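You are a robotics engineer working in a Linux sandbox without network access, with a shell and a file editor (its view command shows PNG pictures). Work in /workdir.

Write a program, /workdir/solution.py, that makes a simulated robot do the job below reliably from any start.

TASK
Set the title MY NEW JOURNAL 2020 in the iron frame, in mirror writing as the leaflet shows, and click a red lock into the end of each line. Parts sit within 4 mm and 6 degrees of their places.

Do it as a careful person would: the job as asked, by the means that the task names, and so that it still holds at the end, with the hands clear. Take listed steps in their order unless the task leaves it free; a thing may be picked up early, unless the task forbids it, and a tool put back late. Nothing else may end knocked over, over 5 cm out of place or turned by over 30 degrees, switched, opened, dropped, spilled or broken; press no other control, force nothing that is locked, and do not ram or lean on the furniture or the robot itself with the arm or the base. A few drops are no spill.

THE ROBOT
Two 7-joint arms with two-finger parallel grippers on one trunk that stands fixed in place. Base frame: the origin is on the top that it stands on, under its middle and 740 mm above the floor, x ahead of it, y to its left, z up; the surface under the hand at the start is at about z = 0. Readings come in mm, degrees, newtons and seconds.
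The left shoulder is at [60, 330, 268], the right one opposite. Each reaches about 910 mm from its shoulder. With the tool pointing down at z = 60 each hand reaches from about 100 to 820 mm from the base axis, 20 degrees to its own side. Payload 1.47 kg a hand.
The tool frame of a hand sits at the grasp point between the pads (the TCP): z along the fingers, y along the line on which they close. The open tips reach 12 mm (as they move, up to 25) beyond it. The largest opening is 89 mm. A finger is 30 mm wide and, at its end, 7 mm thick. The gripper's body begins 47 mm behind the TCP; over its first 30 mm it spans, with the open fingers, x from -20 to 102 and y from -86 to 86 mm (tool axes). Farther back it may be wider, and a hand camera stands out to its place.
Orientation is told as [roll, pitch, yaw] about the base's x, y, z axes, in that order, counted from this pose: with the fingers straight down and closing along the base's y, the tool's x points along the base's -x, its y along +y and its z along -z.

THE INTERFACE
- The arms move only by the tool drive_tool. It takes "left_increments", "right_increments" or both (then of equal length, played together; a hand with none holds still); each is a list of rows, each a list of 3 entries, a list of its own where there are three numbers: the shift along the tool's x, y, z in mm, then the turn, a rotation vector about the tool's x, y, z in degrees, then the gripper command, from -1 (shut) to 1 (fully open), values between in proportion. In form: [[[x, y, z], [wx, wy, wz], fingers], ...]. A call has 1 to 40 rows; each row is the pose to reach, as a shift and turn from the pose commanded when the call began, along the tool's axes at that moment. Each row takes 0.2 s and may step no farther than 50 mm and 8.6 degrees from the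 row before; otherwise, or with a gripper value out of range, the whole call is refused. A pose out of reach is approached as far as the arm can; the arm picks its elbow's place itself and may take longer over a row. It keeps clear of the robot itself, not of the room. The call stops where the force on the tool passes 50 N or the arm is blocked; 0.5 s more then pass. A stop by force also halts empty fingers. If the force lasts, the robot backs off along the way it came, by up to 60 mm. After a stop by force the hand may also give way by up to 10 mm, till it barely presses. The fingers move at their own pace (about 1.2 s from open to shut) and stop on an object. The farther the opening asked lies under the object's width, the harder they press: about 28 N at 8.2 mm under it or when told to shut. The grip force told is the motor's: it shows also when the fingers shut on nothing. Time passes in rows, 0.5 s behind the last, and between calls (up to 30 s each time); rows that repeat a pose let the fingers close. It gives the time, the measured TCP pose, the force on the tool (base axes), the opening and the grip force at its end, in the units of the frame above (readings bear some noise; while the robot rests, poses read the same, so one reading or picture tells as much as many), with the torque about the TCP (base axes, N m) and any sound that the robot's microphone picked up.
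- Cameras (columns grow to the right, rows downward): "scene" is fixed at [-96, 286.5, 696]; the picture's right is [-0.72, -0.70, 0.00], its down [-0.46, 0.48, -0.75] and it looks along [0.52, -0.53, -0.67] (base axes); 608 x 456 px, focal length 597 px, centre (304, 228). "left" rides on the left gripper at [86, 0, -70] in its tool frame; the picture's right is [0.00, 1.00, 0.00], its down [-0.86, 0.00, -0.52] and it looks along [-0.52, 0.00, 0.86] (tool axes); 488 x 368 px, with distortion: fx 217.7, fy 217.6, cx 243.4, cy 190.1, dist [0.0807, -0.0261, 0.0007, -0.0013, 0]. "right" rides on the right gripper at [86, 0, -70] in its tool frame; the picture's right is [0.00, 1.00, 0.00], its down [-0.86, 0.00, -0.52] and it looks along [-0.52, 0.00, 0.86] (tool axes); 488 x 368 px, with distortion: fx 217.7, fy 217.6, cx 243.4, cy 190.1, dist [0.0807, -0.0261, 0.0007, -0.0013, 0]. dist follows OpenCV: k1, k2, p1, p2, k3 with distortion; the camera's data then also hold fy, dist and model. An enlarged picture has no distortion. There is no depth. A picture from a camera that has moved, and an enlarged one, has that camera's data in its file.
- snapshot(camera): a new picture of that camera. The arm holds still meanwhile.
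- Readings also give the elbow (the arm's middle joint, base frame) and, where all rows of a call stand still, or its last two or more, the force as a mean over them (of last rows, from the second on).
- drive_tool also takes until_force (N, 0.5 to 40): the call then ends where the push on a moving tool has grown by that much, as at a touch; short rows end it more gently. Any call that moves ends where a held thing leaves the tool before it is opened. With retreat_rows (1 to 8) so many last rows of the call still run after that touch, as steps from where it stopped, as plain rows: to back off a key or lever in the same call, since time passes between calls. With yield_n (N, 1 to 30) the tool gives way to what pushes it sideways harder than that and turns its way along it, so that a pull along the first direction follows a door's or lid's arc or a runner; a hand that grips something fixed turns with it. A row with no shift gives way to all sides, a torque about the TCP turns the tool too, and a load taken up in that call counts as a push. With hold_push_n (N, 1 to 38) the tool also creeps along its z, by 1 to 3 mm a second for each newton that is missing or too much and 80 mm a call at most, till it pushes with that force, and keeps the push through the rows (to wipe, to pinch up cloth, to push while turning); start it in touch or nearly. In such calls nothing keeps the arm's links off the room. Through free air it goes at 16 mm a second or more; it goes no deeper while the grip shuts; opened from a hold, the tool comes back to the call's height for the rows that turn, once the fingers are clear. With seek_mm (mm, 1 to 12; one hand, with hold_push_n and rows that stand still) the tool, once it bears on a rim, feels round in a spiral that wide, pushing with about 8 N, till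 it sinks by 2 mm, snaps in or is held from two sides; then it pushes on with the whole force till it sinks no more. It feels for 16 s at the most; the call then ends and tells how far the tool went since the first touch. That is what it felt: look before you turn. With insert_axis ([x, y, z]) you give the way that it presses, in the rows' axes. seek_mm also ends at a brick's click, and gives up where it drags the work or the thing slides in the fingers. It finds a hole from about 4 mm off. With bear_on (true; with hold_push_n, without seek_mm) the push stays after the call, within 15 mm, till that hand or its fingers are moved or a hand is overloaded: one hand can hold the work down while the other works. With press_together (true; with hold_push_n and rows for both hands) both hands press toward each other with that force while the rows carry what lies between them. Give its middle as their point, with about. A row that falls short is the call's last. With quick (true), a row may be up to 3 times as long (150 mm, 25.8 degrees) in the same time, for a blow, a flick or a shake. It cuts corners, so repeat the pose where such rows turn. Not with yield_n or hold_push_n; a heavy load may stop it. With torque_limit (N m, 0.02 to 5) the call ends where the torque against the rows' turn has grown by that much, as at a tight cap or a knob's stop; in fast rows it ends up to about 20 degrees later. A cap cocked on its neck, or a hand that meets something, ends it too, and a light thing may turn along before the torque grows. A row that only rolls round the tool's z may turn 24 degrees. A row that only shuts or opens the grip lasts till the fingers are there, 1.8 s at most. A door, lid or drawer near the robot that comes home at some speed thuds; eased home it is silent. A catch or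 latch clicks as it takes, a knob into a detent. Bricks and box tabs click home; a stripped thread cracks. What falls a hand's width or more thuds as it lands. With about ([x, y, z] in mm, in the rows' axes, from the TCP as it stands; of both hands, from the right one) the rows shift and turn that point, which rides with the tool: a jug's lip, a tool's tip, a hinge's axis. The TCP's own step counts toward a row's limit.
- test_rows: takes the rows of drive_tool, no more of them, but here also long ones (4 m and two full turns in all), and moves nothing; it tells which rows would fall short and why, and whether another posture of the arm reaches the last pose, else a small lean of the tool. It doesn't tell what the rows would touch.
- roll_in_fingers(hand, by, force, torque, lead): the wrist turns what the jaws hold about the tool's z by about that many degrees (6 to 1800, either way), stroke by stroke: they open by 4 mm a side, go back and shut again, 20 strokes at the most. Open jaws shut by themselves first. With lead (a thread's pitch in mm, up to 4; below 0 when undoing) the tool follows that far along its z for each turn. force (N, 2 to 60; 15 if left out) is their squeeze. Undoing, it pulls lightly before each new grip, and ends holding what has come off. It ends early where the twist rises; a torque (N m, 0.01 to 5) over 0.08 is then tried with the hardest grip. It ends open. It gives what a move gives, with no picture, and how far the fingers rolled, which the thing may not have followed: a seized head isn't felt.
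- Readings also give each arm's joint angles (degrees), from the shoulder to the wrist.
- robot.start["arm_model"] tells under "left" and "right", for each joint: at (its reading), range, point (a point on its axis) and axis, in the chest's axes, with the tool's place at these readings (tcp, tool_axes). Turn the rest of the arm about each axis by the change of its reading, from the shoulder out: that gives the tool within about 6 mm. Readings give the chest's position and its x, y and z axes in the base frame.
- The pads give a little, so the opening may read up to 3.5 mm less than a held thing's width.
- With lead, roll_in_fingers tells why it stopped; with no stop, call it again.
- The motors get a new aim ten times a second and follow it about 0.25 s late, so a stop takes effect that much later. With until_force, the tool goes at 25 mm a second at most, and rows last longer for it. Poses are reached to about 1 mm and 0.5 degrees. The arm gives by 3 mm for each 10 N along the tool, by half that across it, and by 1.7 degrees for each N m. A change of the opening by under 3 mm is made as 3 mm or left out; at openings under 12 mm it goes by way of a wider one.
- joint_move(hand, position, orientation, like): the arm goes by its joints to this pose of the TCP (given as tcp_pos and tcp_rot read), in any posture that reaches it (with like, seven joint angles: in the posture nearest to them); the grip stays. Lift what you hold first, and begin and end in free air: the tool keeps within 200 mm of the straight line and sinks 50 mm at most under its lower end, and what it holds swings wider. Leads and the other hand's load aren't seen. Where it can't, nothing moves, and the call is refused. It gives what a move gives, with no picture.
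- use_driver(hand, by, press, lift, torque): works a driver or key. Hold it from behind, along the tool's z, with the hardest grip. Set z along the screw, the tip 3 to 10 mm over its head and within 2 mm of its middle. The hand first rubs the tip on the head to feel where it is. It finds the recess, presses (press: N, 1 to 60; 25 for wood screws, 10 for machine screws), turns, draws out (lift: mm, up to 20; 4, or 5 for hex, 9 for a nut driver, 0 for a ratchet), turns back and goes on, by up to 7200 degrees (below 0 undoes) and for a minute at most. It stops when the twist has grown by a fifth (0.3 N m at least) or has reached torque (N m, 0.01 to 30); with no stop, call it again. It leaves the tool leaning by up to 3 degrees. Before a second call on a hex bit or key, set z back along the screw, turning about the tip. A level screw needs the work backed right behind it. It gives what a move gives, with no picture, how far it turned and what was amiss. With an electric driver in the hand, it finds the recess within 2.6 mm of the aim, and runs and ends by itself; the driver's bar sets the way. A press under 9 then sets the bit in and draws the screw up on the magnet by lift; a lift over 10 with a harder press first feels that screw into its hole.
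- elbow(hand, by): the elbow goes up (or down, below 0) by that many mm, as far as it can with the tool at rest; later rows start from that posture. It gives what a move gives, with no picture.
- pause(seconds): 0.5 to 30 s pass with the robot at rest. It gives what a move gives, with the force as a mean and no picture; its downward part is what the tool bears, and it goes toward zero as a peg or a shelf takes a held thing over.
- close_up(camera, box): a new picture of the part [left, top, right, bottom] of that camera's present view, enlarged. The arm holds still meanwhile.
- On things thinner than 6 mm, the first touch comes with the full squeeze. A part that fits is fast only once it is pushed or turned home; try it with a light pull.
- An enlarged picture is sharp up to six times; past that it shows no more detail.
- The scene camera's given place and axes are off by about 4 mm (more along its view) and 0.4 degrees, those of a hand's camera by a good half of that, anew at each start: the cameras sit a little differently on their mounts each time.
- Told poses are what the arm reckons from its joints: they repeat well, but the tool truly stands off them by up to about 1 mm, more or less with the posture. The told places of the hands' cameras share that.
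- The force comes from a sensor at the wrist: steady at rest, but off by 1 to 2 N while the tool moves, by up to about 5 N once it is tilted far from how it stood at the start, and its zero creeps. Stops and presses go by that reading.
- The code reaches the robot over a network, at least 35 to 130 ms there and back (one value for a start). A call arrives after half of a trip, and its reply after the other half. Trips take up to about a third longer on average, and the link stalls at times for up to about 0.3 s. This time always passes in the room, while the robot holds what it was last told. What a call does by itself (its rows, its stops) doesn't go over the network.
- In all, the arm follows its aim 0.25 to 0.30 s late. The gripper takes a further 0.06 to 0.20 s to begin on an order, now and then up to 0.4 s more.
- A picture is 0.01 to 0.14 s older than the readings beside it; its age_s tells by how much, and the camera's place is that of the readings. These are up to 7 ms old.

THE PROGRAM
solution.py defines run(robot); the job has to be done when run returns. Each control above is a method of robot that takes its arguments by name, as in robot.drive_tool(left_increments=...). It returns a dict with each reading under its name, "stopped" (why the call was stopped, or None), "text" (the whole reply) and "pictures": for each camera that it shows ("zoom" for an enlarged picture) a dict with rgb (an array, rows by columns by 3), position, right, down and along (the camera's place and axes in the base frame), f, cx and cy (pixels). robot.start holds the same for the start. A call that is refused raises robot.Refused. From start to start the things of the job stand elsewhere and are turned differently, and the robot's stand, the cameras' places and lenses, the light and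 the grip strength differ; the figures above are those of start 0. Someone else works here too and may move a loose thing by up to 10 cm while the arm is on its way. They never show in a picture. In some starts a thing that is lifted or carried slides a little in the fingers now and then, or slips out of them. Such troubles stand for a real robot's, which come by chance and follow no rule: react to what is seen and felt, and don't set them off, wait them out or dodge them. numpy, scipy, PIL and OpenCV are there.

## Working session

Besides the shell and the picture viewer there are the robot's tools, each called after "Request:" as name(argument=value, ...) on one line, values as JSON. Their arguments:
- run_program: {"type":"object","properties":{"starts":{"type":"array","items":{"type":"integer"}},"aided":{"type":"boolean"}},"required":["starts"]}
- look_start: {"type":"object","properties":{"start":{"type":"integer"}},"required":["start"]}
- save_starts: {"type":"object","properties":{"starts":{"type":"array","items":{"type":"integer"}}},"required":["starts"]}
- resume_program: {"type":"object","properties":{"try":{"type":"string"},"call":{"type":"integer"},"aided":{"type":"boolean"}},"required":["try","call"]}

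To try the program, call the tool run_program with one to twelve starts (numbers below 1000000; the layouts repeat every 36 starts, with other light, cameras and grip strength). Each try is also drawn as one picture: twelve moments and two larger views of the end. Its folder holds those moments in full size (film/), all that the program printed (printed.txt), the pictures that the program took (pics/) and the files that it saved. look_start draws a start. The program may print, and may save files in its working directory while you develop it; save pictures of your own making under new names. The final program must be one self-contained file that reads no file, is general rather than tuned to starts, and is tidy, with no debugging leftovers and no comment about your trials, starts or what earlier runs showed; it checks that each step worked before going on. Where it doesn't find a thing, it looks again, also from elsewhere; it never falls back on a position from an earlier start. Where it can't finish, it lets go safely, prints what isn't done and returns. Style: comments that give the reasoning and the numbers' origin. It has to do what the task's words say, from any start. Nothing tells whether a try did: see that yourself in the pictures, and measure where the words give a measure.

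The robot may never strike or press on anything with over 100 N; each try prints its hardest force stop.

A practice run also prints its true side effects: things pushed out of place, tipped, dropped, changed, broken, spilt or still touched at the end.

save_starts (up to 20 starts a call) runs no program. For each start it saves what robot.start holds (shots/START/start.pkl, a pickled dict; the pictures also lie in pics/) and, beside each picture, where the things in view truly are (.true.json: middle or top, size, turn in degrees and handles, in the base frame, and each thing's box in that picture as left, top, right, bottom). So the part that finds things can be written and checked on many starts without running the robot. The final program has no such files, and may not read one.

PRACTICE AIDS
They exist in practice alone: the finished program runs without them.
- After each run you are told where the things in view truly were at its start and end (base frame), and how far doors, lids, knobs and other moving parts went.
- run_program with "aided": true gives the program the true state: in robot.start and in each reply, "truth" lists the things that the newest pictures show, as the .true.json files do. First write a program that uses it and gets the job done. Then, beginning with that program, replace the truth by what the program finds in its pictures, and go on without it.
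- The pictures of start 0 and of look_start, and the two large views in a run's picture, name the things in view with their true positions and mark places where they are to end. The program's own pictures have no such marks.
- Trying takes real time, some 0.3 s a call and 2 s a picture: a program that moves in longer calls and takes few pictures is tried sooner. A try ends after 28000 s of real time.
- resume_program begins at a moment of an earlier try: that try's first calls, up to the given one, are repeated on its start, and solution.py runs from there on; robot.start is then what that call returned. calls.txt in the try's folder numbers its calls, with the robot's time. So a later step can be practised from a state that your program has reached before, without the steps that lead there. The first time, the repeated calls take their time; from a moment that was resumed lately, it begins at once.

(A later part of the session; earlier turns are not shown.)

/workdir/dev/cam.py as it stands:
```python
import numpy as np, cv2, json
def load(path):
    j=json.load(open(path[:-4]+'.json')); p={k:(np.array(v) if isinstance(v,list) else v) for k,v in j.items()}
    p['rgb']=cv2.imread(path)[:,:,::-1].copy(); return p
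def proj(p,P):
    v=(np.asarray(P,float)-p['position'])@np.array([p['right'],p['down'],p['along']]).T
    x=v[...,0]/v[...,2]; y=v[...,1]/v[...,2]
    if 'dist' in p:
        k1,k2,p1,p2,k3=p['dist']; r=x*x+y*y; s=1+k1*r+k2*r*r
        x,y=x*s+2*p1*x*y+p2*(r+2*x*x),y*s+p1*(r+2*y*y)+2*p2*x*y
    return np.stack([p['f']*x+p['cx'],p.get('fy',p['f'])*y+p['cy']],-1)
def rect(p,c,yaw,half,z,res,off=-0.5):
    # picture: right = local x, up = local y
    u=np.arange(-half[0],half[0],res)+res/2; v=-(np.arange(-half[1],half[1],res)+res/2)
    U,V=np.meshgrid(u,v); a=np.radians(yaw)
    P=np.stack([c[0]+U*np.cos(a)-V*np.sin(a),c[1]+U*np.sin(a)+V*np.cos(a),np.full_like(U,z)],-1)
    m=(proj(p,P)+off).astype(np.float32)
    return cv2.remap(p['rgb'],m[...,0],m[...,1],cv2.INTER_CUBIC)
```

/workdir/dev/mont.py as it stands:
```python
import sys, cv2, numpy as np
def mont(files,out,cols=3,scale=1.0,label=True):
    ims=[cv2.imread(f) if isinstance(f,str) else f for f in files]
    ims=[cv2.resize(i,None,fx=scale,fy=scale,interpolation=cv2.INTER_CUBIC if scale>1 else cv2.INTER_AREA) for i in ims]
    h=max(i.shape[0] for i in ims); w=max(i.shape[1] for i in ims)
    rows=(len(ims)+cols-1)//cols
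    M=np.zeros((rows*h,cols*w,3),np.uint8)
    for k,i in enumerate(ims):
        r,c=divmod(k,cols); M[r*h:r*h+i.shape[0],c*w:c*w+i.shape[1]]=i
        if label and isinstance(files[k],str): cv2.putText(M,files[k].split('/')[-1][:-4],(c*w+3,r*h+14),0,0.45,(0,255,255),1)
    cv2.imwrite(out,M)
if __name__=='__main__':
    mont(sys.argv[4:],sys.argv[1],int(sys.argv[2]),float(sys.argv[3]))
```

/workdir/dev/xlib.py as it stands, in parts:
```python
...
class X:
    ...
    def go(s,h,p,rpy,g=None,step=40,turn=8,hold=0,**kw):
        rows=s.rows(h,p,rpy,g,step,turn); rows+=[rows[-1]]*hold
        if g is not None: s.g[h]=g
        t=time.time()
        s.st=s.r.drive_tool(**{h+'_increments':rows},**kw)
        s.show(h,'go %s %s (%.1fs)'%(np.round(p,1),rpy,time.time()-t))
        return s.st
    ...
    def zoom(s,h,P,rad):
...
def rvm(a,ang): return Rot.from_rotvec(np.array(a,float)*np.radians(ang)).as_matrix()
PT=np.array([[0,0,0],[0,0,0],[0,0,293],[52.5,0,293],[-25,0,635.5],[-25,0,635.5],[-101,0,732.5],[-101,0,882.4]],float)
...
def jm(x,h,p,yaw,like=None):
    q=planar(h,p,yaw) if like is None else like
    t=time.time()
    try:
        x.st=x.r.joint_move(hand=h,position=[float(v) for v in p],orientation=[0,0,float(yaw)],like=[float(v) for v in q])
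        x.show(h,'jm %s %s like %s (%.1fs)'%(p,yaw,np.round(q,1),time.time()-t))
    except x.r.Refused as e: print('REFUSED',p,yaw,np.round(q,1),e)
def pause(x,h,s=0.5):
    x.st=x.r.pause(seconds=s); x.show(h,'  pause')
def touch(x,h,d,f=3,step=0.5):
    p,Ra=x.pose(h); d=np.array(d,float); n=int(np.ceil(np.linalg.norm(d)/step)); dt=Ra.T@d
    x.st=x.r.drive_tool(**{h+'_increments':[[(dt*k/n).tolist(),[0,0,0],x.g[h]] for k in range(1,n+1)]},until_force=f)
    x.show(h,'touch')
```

View /workdir/v/a.png

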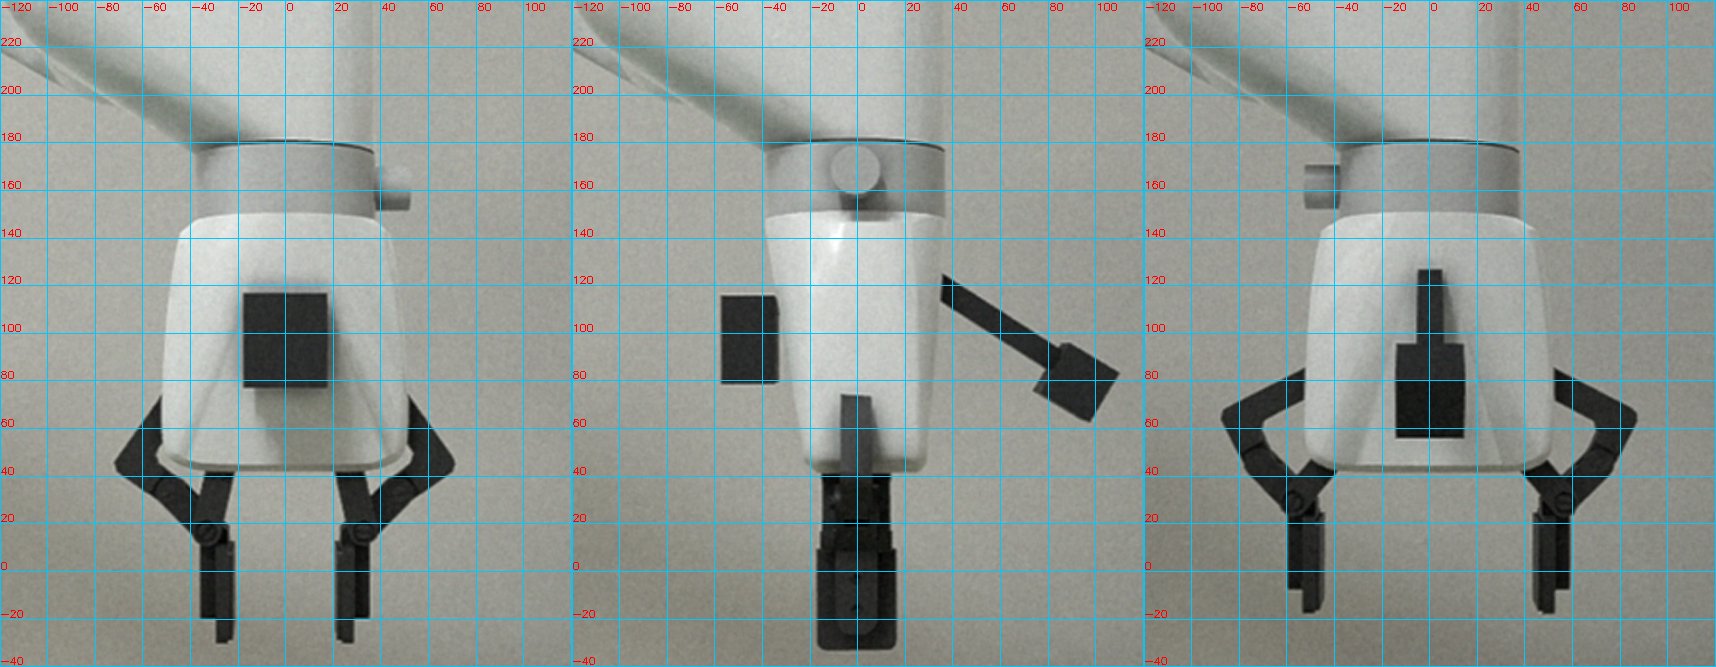

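View /workdir/v/b.png

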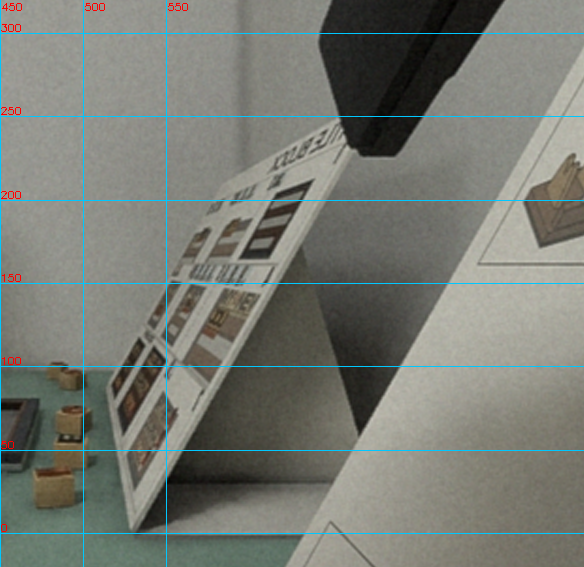

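```bash
cd /workdir; cat > dev/armfit.py <<'EOF'
import sys; sys.path.insert(0,'dev')
from cam import *; from mont import mont
from xlib import rvm, PT
import pickle
# link index (0 = after joint 1 ...), start, end, radius; zero posture, from the shoulder
CAPS=[(-1,(0,0,-250),(0,0,0),47),
(0,(0,0,0),(0,30,0),47),
(1,(0,80,0),(0,80,115),46),(1,(0,80,110),(0,0,110),44),
(2,(0,0,110),(0,0,210),44),(2,(0,0,210),(52,25,293),44),
(3,(52,25,293),(52,-65,293),44),(3,(52,-65,293),(-25,-55,345),42),(3,(-25,-55,345),(-25,0,350),40),
(4,(-25,0,350),(-25,0,470),42),(4,(-25,0,470),(-25,55,570),36),(4,(-25,55,570),(-25,50,635),38),
(5,(-25,0,635),(-101,0,635),42),(5,(-101,0,635),(-101,0,720),39)]
def frames(q,sg=1):
    R=np.eye(3); p=np.array([60,-330.*sg,268]); F={-1:(R,p,PT[0])}
    for j in range(7):
        R=R@rvm([0,0,sg] if j%2==0 else [0,1,0],q[j]); F[j]=(R,p,PT[j]); p=p+R@(PT[j+1]-PT[j])
    return F
def over(p,q,sg=1,S=1.5):
    im=cv2.resize(p['rgb'][:,:,::-1],None,fx=S,fy=S); F=frames(q,sg)
    cols=[(0,0,255),(0,160,0),(255,0,0),(0,160,255),(255,0,255),(200,200,0),(0,0,0)]
    dirs=np.random.RandomState(0).randn(400,3); dirs/=np.linalg.norm(dirs,axis=1)[:,None]
    for l,a,b,r in CAPS:
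        R,o,z=F[l]; pts=np.vstack([o+R@(np.array(c)-z)+r*dirs for c in (a,b)])
        if ((pts-p['position'])@p['along']).min()<50: continue
        cv2.polylines(im,[cv2.convexHull((proj(p,pts)*S).astype(np.int32))],True,cols[l+1],1,cv2.LINE_AA)
    return im
d='runs/009_start5/pics/'
ims=[over(load(d+f),q) for f,q in (('008_zoom.png',[-1.1,-27.9,1.1,148.0,0.6,60.0,89.7]),('026_zoom.png',[-42.5,-10.5,-2.5,141.9,-0.8,48.7,-14.4]),('030_zoom.png',[-78.5,-12.0,-2.3,143.4,-0.6,48.6,-0.5]),('037_zoom.png',[52.2,-31.7,1.3,159.4,1.1,52.0,12.9]))]
for s in (7,16):
    st=pickle.load(open(f'shots/{s}/start.pkl','rb')); ims.append(over(st['pictures']['scene'],st['right_joint angles'],S=1.2))
mont(ims,'v/a.png',3,scale=0.9)
EOF
python3 dev/armfit.py
```

```text
(no output)
```

View /workdir/v/a.png

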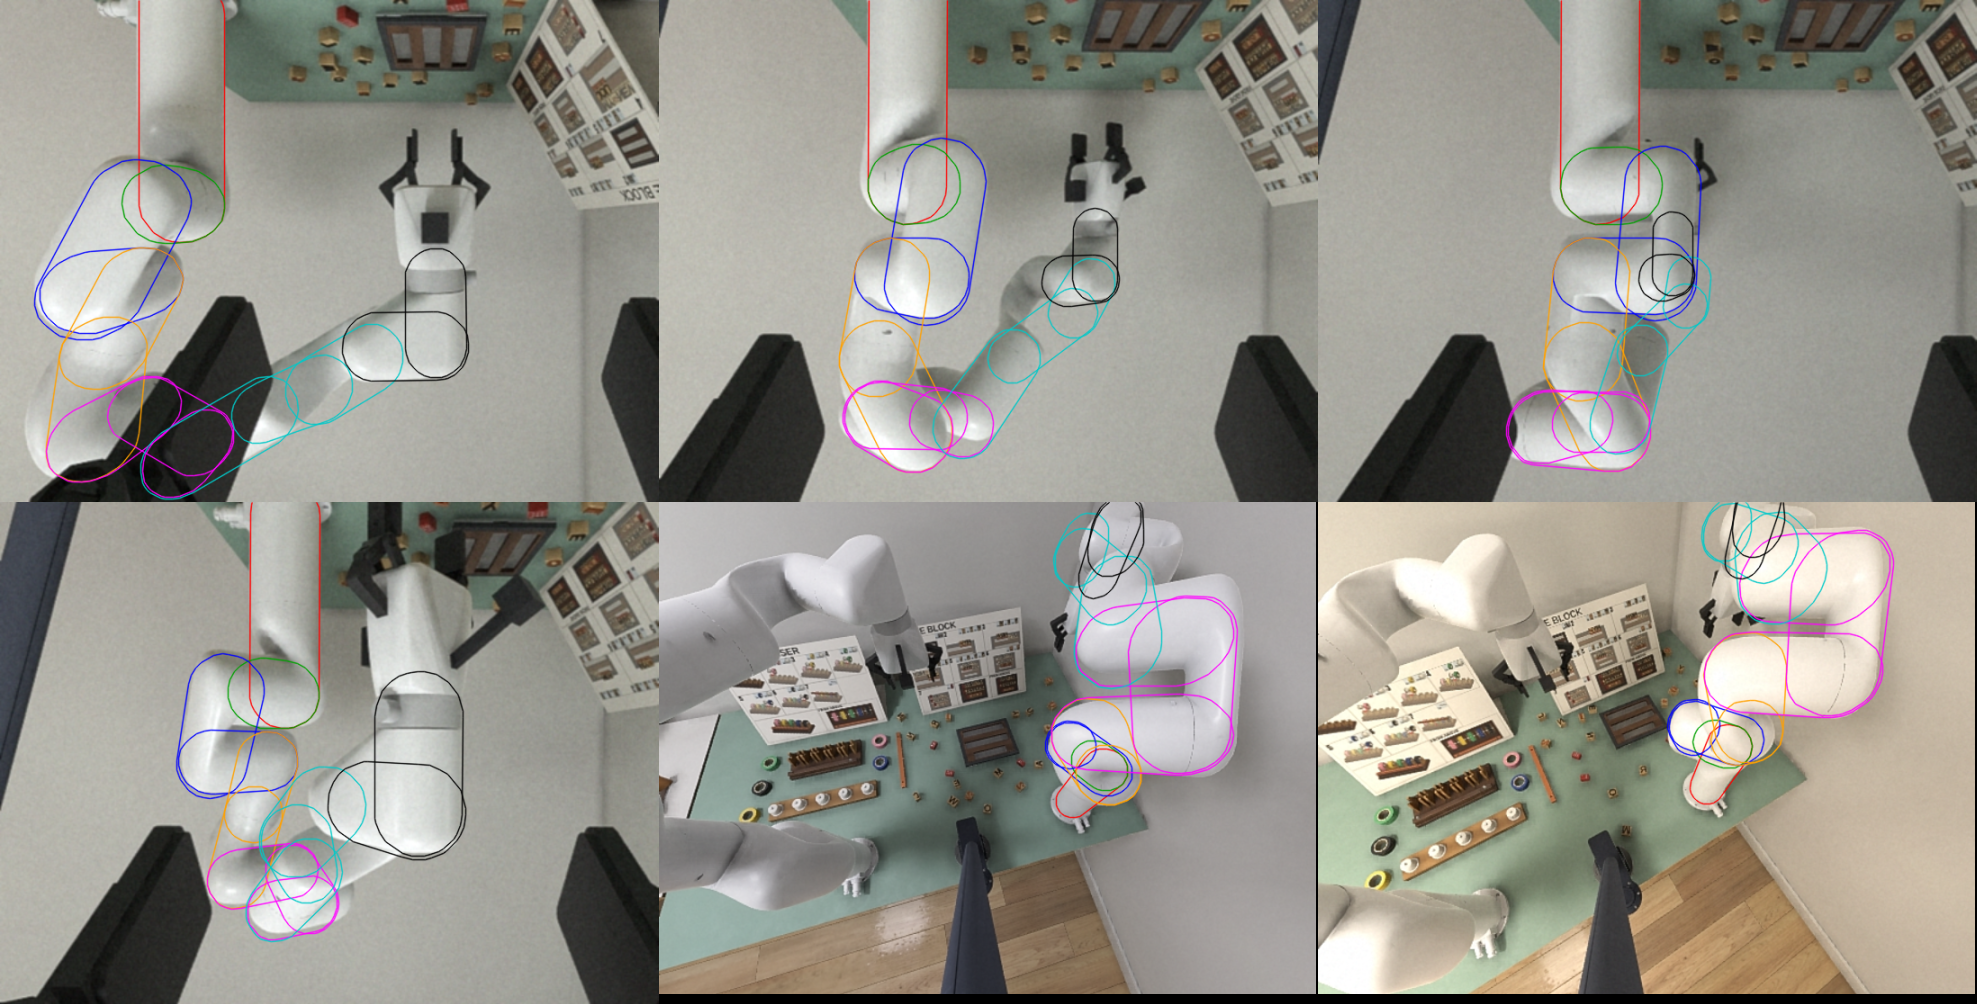

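```bash
cd /workdir; python3 - <<'EOF'
s=open('dev/armfit.py').read()
a=s.index('CAPS='); b=s.index('def frames')
s=s[:a]+'''CAPS=[(-1,(0,0,-250),(0,0,0),48),
(0,(0,-8,0),(0,30,0),48),
(1,(0,82,0),(0,82,115),48),(1,(0,82,112),(0,0,112),46),
(2,(0,0,110),(0,0,210),45),(2,(0,0,210),(12,30,280),44),(2,(12,30,280),(52,25,293),45),
(3,(52,25,293),(52,-70,293),46),(3,(52,-70,293),(-25,-65,360),45),(3,(-25,-65,360),(-25,0,360),44),
(4,(-25,0,360),(-25,0,480),43),(4,(-25,0,480),(-25,-62,570),32),(4,(-25,-62,570),(-25,-58,635),38),
(5,(-25,-20,635),(-25,5,635),45),(5,(-25,0,635),(-101,0,640),42),(5,(-50,0,660),(-101,0,690),39),(5,(-101,0,640),(-101,0,720),39)]
'''+s[b:]
s=s.replace("for s in (7,16):","for s in (7,16,3,6):").replace("ims.append(over(st['pictures']['scene'],st['right_joint angles'],S=1.2))","ims.append(over(st['pictures']['scene'],st['right_joint angles' if s==3 else 'left_joint angles'],1 if s==3 else -1,S=1.2))").replace("mont(ims,'v/a.png',3,scale=0.9)","mont([ims[k] for k in (1,2,3,4,5,6)],'v/a.png',3,scale=0.8)")
open('dev/armfit.py','w').write(s)
EOF
python3 dev/armfit.py
```

```text
(no output)
```

View /workdir/v/a.png

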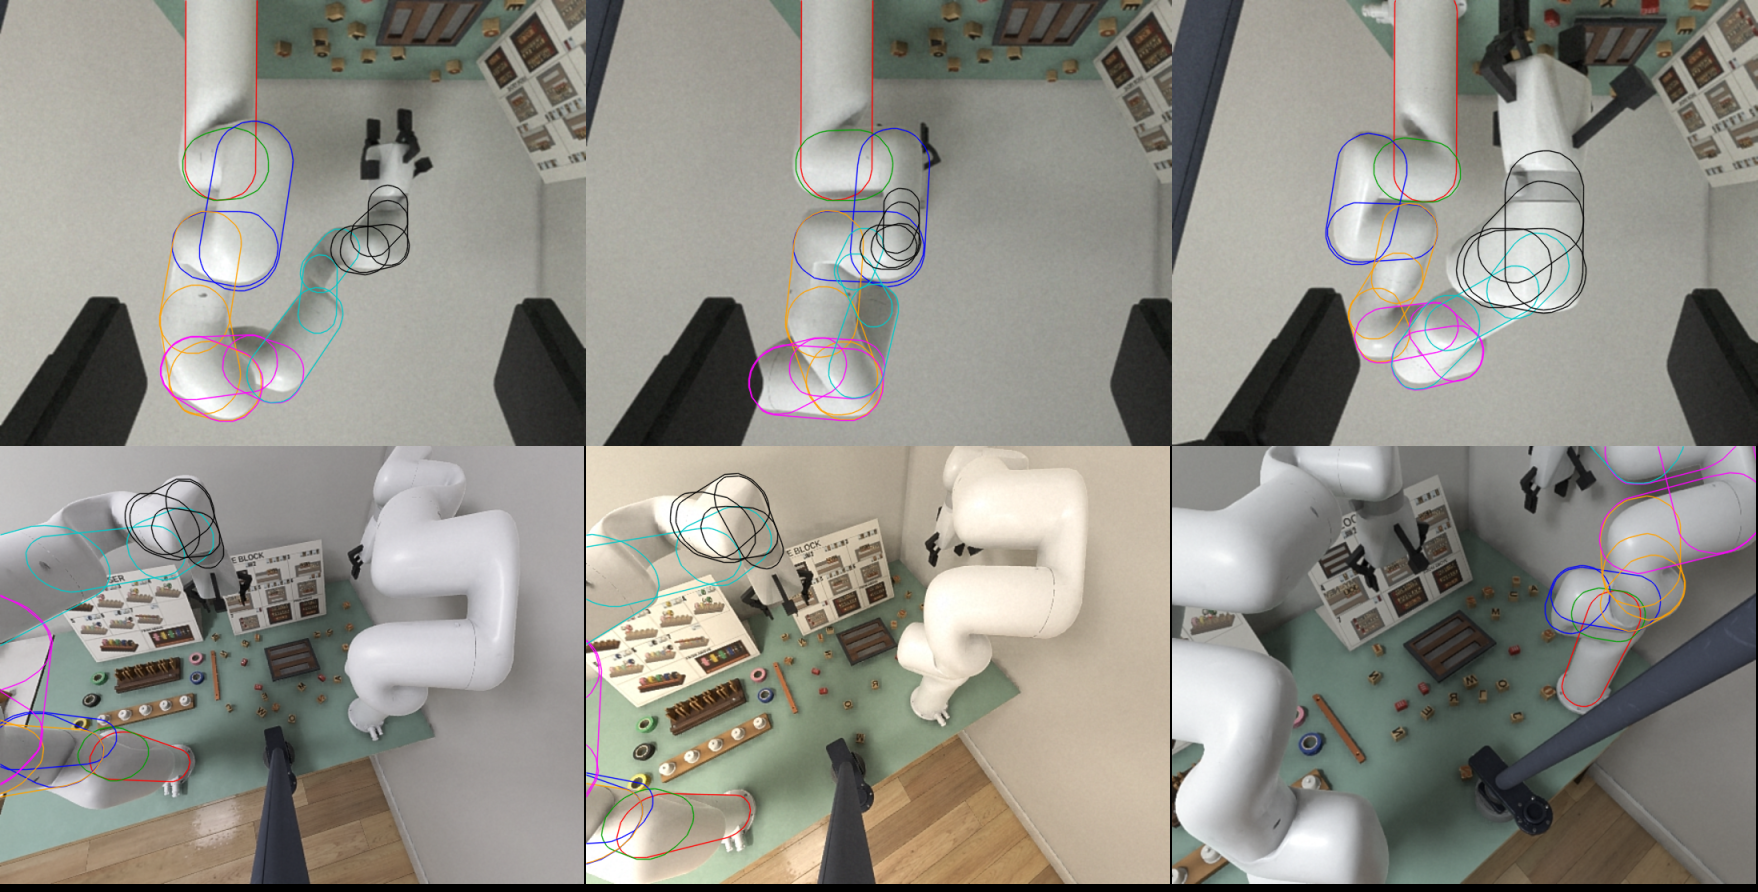

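```bash
cd /workdir; python3 - <<'EOF'
import sys; sys.path.insert(0,'dev')
from cam import *; from mont import mont
ims=[]
for z in (40,80):
  for s in (9,3,14,7):
    p=load(f'shots/{s}/pics/000_scene.png')
    im=rect(p,[0,0],-90,[130,130],z,0.65)[:,:,::-1].copy()
    for x in range(-100,101,50):
        v=int((130-x)/.65); cv2.line(im,(0,v),(1500,v),(255,255,0),1); cv2.line(im,(v,0),(v,1500),(255,255,0),1)
    cv2.putText(im,f'{s} z={z}',(5,20),0,0.6,(0,0,255),2); ims.append(im)
mont(ims,'v/a.png',4)
EOF
```

```text
(no output)
```

View /workdir/v/a.png

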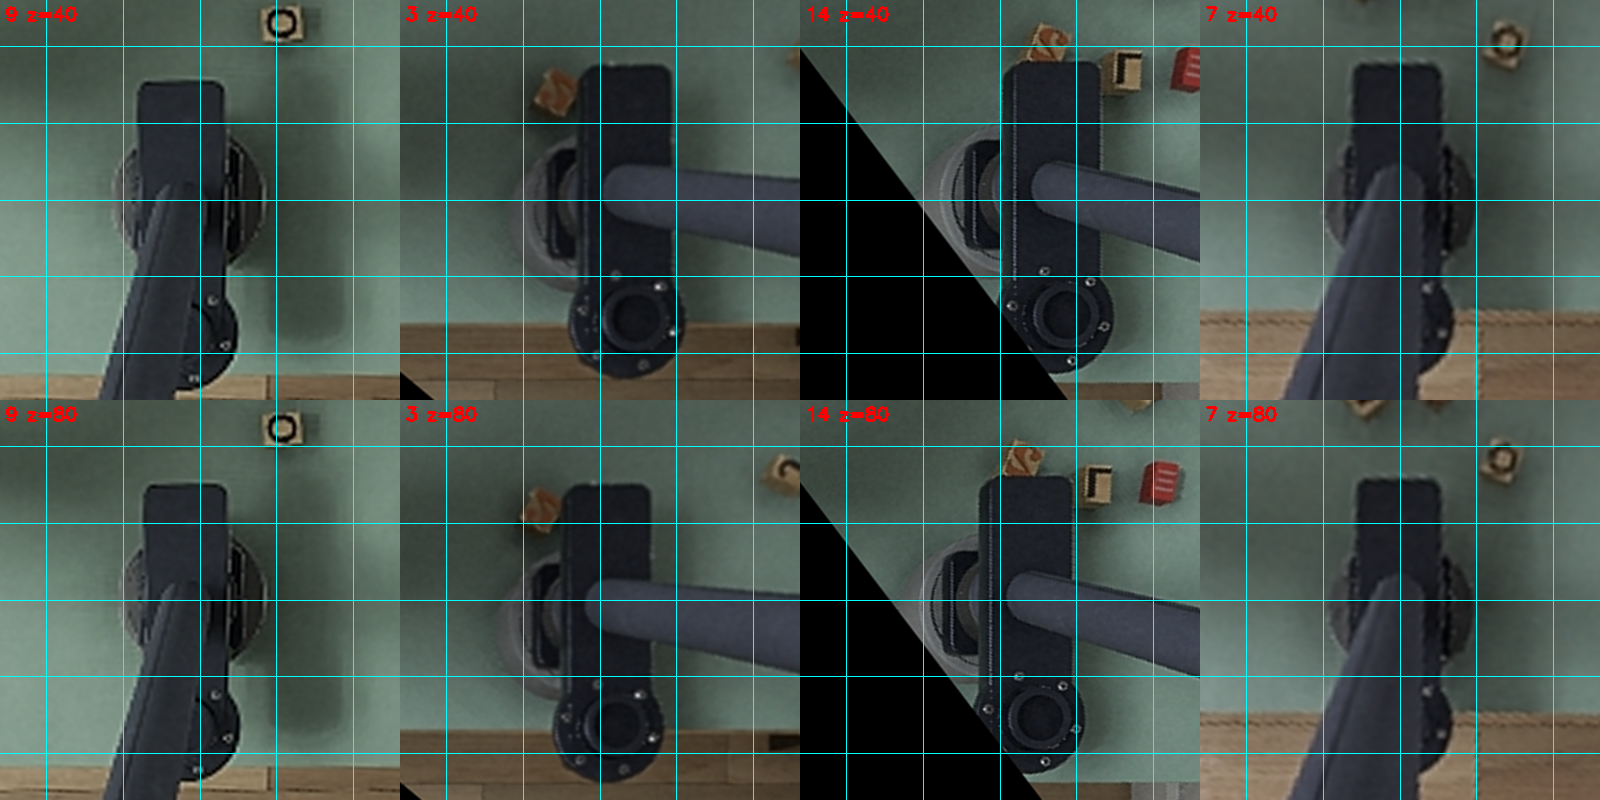

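```bash
cd /workdir
cat dev/xlib.py > solution.py; cat >> solution.py <<'EOF'
B={'M':(250,-290),'Y':(541,-693),'*':(146,-470),'N':(318,-131),'E':(424,-85),'W':(403,-587),'J':(418,-524),'O':(104,-208),'U':(473,-607),'R':(439,-143),'n':(260,-134),'A':(493,-515),'L':(284,-603),'2':(494,-345),'0':(199,-438),'z':(324,-205),'K':(393,-217),'1':(477,-216),'9':(228,-588),'o':(347,-613)}
def run(robot):
    x=X(robot); h='right'; L='left'
    jm(x,'left',[330,400,300],180)
    for n in 'LoWJK1RE':
        b=np.array(B[n],float); d=b-[60,-330]; r=np.hypot(*d); u=d/r; az=np.degrees(np.arctan2(u[1],u[0]))
        p=b-u*62; yaw=az+180; z=90
        jm(x,h,[round(p[0]),round(p[1]),z+20],round(yaw)); pause(x,h)
        print('BLOCK',n); x.zoom(h,[b[0],b[1],17],26)
    # oblique views for the heights
    jm(x,h,[400,-270,62],95); pause(x,h)
    for n in 'Kz1RNE': print('BLOCK',n); x.zoom(h,[*B[n],12],26)
    jm(x,h,[330,-590,200],90)
    x.go(h,[330,-640,200],[0,0,0+90],g=-1)
    jm(x,h,[300,-620,220],0)
    pause(x,h); x.zoom(h,[300,-740,0],120)
    x.go(h,[300,-690,200],[-60,0,0]); pause(x,h)
    touch(x,h,[0,-50,0],f=2,step=1.5); pause(x,h)
    x.go(h,[300,-620,220],[0,0,0])
    jm(x,h,[330,-590,200],120)
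    jm(x,L,[150,-130,140],-110); pause(x,L); print('BLOCK O'); x.zoom(L,[104,-208,17],26)
    jm(x,L,[118,-148,120],-103); pause(x,L); print('BLOCK O'); x.zoom(L,[104,-208,17],26)
    jm(x,L,[250,0,200],-110)
    jm(x,L,[230,0,150],180); pause(x,L); robot.snapshot(camera=L)
    jm(x,L,[230,130,150],-140); pause(x,L); robot.snapshot(camera=L)
EOF
```

```text
(no output)
```

Request:
run_program(starts=[4])

```text
start 4: the program ran to its end; ended at 64 s after 57 calls; force stops 1, the hardest at 50 N; side effects: none; picture: runs/010_start4/film.png
truly, at the start (base frame, mm): iron type frame middle [375.0, -370.0, 9.0], turned -90.0 degrees; letter m block middle [250.0, -290.0, 12.0], turned 2.0 degrees; letter y block middle [541.0, -693.0, 12.0], turned 106.0 degrees; star block middle [146.0, -470.0, 12.0], turned -14.0 degrees; letter n block middle [318.0, -131.0, 12.0], turned -150.0 degrees; letter e block middle [424.0, -85.0, 12.0], turned -45.0 degrees; letter w block middle [403.0, -587.0, 12.0], turned 116.0 degrees; letter j block middle [418.0, -524.0, 12.0], turned -99.0 degrees; letter o block middle [104.0, -208.0, 12.0], turned 153.0 degrees; letter u block middle [473.0, -607.0, 12.0], turned -31.0 degrees; letter r block middle [439.0, -143.0, 12.0], turned -74.0 degrees; letter n block middle [260.0, -134.0, 12.0], turned 145.0 degrees; letter a block middle [493.0, -515.0, 12.0], turned -176.0 degrees; letter l block middle [284.0, -603.0, 12.0], turned -77.0 degrees; figure two block middle [494.0, -345.0, 12.0], turned 56.0 degrees; figure nought block middle [199.0, -438.0, 12.0], turned -53.0 degrees
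truly, at the end (base frame, mm): iron type frame middle [375.0, -370.0, 9.0], turned -90.0 degrees; letter m block middle [250.0, -290.0, 12.0], turned 2.0 degrees; letter y block middle [541.0, -693.0, 12.0], turned 106.0 degrees; star block middle [146.0, -470.0, 12.0], turned -14.0 degrees; letter n block middle [318.0, -131.0, 12.0], turned -150.0 degrees; letter e block middle [424.0, -85.0, 12.0], turned -45.0 degrees; letter w block middle [403.0, -587.0, 12.0], turned 116.0 degrees; letter j block middle [418.0, -524.0, 12.0], turned -99.0 degrees; letter o block middle [104.0, -208.0, 12.0], turned 153.0 degrees; letter u block middle [473.0, -607.0, 12.0], turned -31.0 degrees; letter r block middle [439.0, -143.0, 12.0], turned -74.0 degrees; letter n block middle [260.0, -134.0, 12.0], turned 145.0 degrees; letter a block middle [493.0, -515.0, 12.0], turned -176.0 degrees; letter l block middle [284.0, -603.0, 12.0], turned -77.0 degrees; figure two block middle [494.0, -345.0, 12.0], turned 56.0 degrees; figure nought block middle [199.0, -438.0, 12.0], turned -53.0 degrees
19.4, 219.8] [0.1, 0.2, 0.1] F [0.0, -0.1, 0.2] T [0.02, 0.0, 0.0] w 0.0 20.3 q [-84.7, -20.4, 31.5, 135.7, 11.8, 62.6, 119.6] stop None []
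jm [330, -590, 200] 120 like [-43.9 -16.4   0.  138.6   0.   57.8  16.1] (1.9s) t 49.3 [330.7, -590.0, 199.4] [-0.1, 0.0, 120.0] F [0.2, -0.1, 0.0] T [0.0, 0.03, 0.0] w 0.0 20.7 q [-42.9, -16.3, -1.0, 138.6, -0.2, 57.6, 16.3] stop None []
jm [150, -130, 140] -110 like [ 78.9   6.2   0.  124.9   0.   48.9 148.9] (3.0s) t 53.3 [149.9, -129.8, 139.5] [-0.1, 0.0, -110.1] F [-0.3, 0.2, -0.4] T [-0.02, -0.04, 0.0] w 88.8 0.0 q [76.9, 6.2, 2.0, 124.9, -0.2, 48.9, 149.0] stop None []
  pause t 54.4 [150.2, -129.6, 139.8] [-0.1, 0.0, -110.1] F [-0.4, 0.1, -0.3] T [-0.01, -0.05, 0.0] w 88.8 0.0 q [76.9, 6.2, 2.0, 125.0, -0.2, 48.9, 148.9] stop None []
BLOCK O
zoom [200. 211. 259. 255.] 8.37 times; it has an f, cx and cy of its own {'f': 1821.3, 'cx': 358.7, 'cy': -168.7} 0.8s
jm [118, -148, 120] -103 like [ 83.1  10.3   0.  123.3   0.   46.4 160.1] (0.7s) t 55.5 [117.6, -148.1, 119.8] [-0.1, 0.1, -102.9] F [-0.2, 0.4, -0.3] T [-0.05, -0.03, 0.0] w 88.8 0.0 q [79.6, 10.4, 3.6, 123.2, -0.8, 46.6, 160.8] stop None []
  pause t 56.5 [118.0, -147.9, 120.0] [-0.1, 0.1, -102.9] F [-0.1, 0.5, -0.2] T [-0.07, -0.02, 0.0] w 88.8 0.1 q [79.6, 10.4, 3.5, 123.2, -0.8, 46.6, 160.7] stop None []
BLOCK O
zoom [210. 201. 277. 251.] 7.31 times; it has an f, cx and cy of its own {'f': 1591.2, 'cx': 244.2, 'cy': -74.0} 0.5s
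jm [250, 0, 200] -110 like [ 60.1 -15.2   0.  137.5   0.   57.7 130.1] (1.0s) t 58.0 [250.6, 0.1, 200.4] [0.1, -0.3, -109.9] F [-0.3, 0.1, -0.1] T [0.0, -0.05, 0.0] w 88.8 0.1 q [57.8, -15.3, 2.0, 137.7, 0.8, 57.4, 129.4] stop None []
jm [230, 0, 150] 180 like [ 62.7 -12.6   0.  144.1   0.   48.6  62.7] (1.4s) t 60.1 [230.2, -0.3, 150.1] [-0.1, -0.1, 179.7] F [-0.2, 0.1, 0.0] T [-0.02, -0.03, 0.0] w 88.8 0.1 q [64.7, -12.5, -2.0, 143.9, -0.5, 48.7, 62.9] stop None []
  pause t 61.1 [230.2, -0.1, 150.2] [-0.1, -0.1, 179.9] F [-0.2, 0.0, -0.1] T [0.0, -0.03, 0.0] w 88.8 0.1 q [64.7, -12.6, -1.9, 143.9, -0.5, 48.7, 63.0] stop None []
jm [230, 130, 150] -140 like [ 49.6 -37.7   0.  163.1   0.   54.6  89.6] (1.0s) t 62.7 [229.8, 130.5, 150.0] [0.0, 0.2, -140.0] F [0.0, 0.2, 0.1] T [-0.02, 0.0, -0.01] w 88.8 0.0 q [50.7, -37.8, -1.0, 163.2, -1.0, 54.7, 90.5] stop None []
  pause t 63.7 [229.9, 130.1, 150.1] [-0.1, 0.2, -140.1] F [0.0, 0.2, 0.1] T [-0.02, 0.0, 0.0] w 88.8 0.0 q [50.7, -37.7, -1.0, 163.1, -1.0, 54.7, 90.4] stop None []
```

```bash
cd /workdir; d=$(ls -d runs/* | tail -1); echo $d; grep -A1 -E "REFUSED|stop stopped" $d/printed.txt | cut -c1-220; python3 dev/mont.py v/a.png 5 0.7 $(ls $d/pics/*.png | tail -n +4)
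```

```text
runs/010_start4
go [ 330 -640  200] [0, 0, 90] (0.8s) t 30.9 [330.2, -632.7, 199.2] [-0.1, 0.1, 89.7] F [0.0, 0.2, -0.4] T [-0.03, 0.01, 0.0] w 42.9 0.0 q [-44.6, -10.4, -3.5, 133.0, -0.7, 57.2, 42.7] stop stopped in row 2 (right hand):
jm [300, -620, 220] 0 like [-50.4 -17.3   0.  136.    0.   61.3 129.6] (1.7s) t 34.2 [299.9, -619.8, 219.8] [0.0, -0.1, 0.1] F [0.2, -0.2, 0.3] T [0.02, 0.03, 0.0] w 59.6 0.0 q [-51.1, -17.4, 0.6, 136.2, 0.3, 61.2, 129.3
--
touch t 43.2 [299.7, -716.9, 200.4] [-60.1, -0.1, -0.1] F [0.1, 3.3, 2.5] T [0.06, 0.01, 0.02] w 0.0 20.4 q [-124.3, -50.3, 80.2, 161.8, -2.7, -11.4, 153.1] stop stopped in row 20 (right hand): the force on the tool chan
  pause t 44.2 [299.8, -716.8, 200.4] [-60.1, -0.1, -0.1] F [0.3, 3.0, 2.3] T [0.06, 0.04, -0.03] w 0.0 20.5 q [-124.3, -50.3, 80.2, 161.8, -2.7, -11.3, 153.1] stop None []
```

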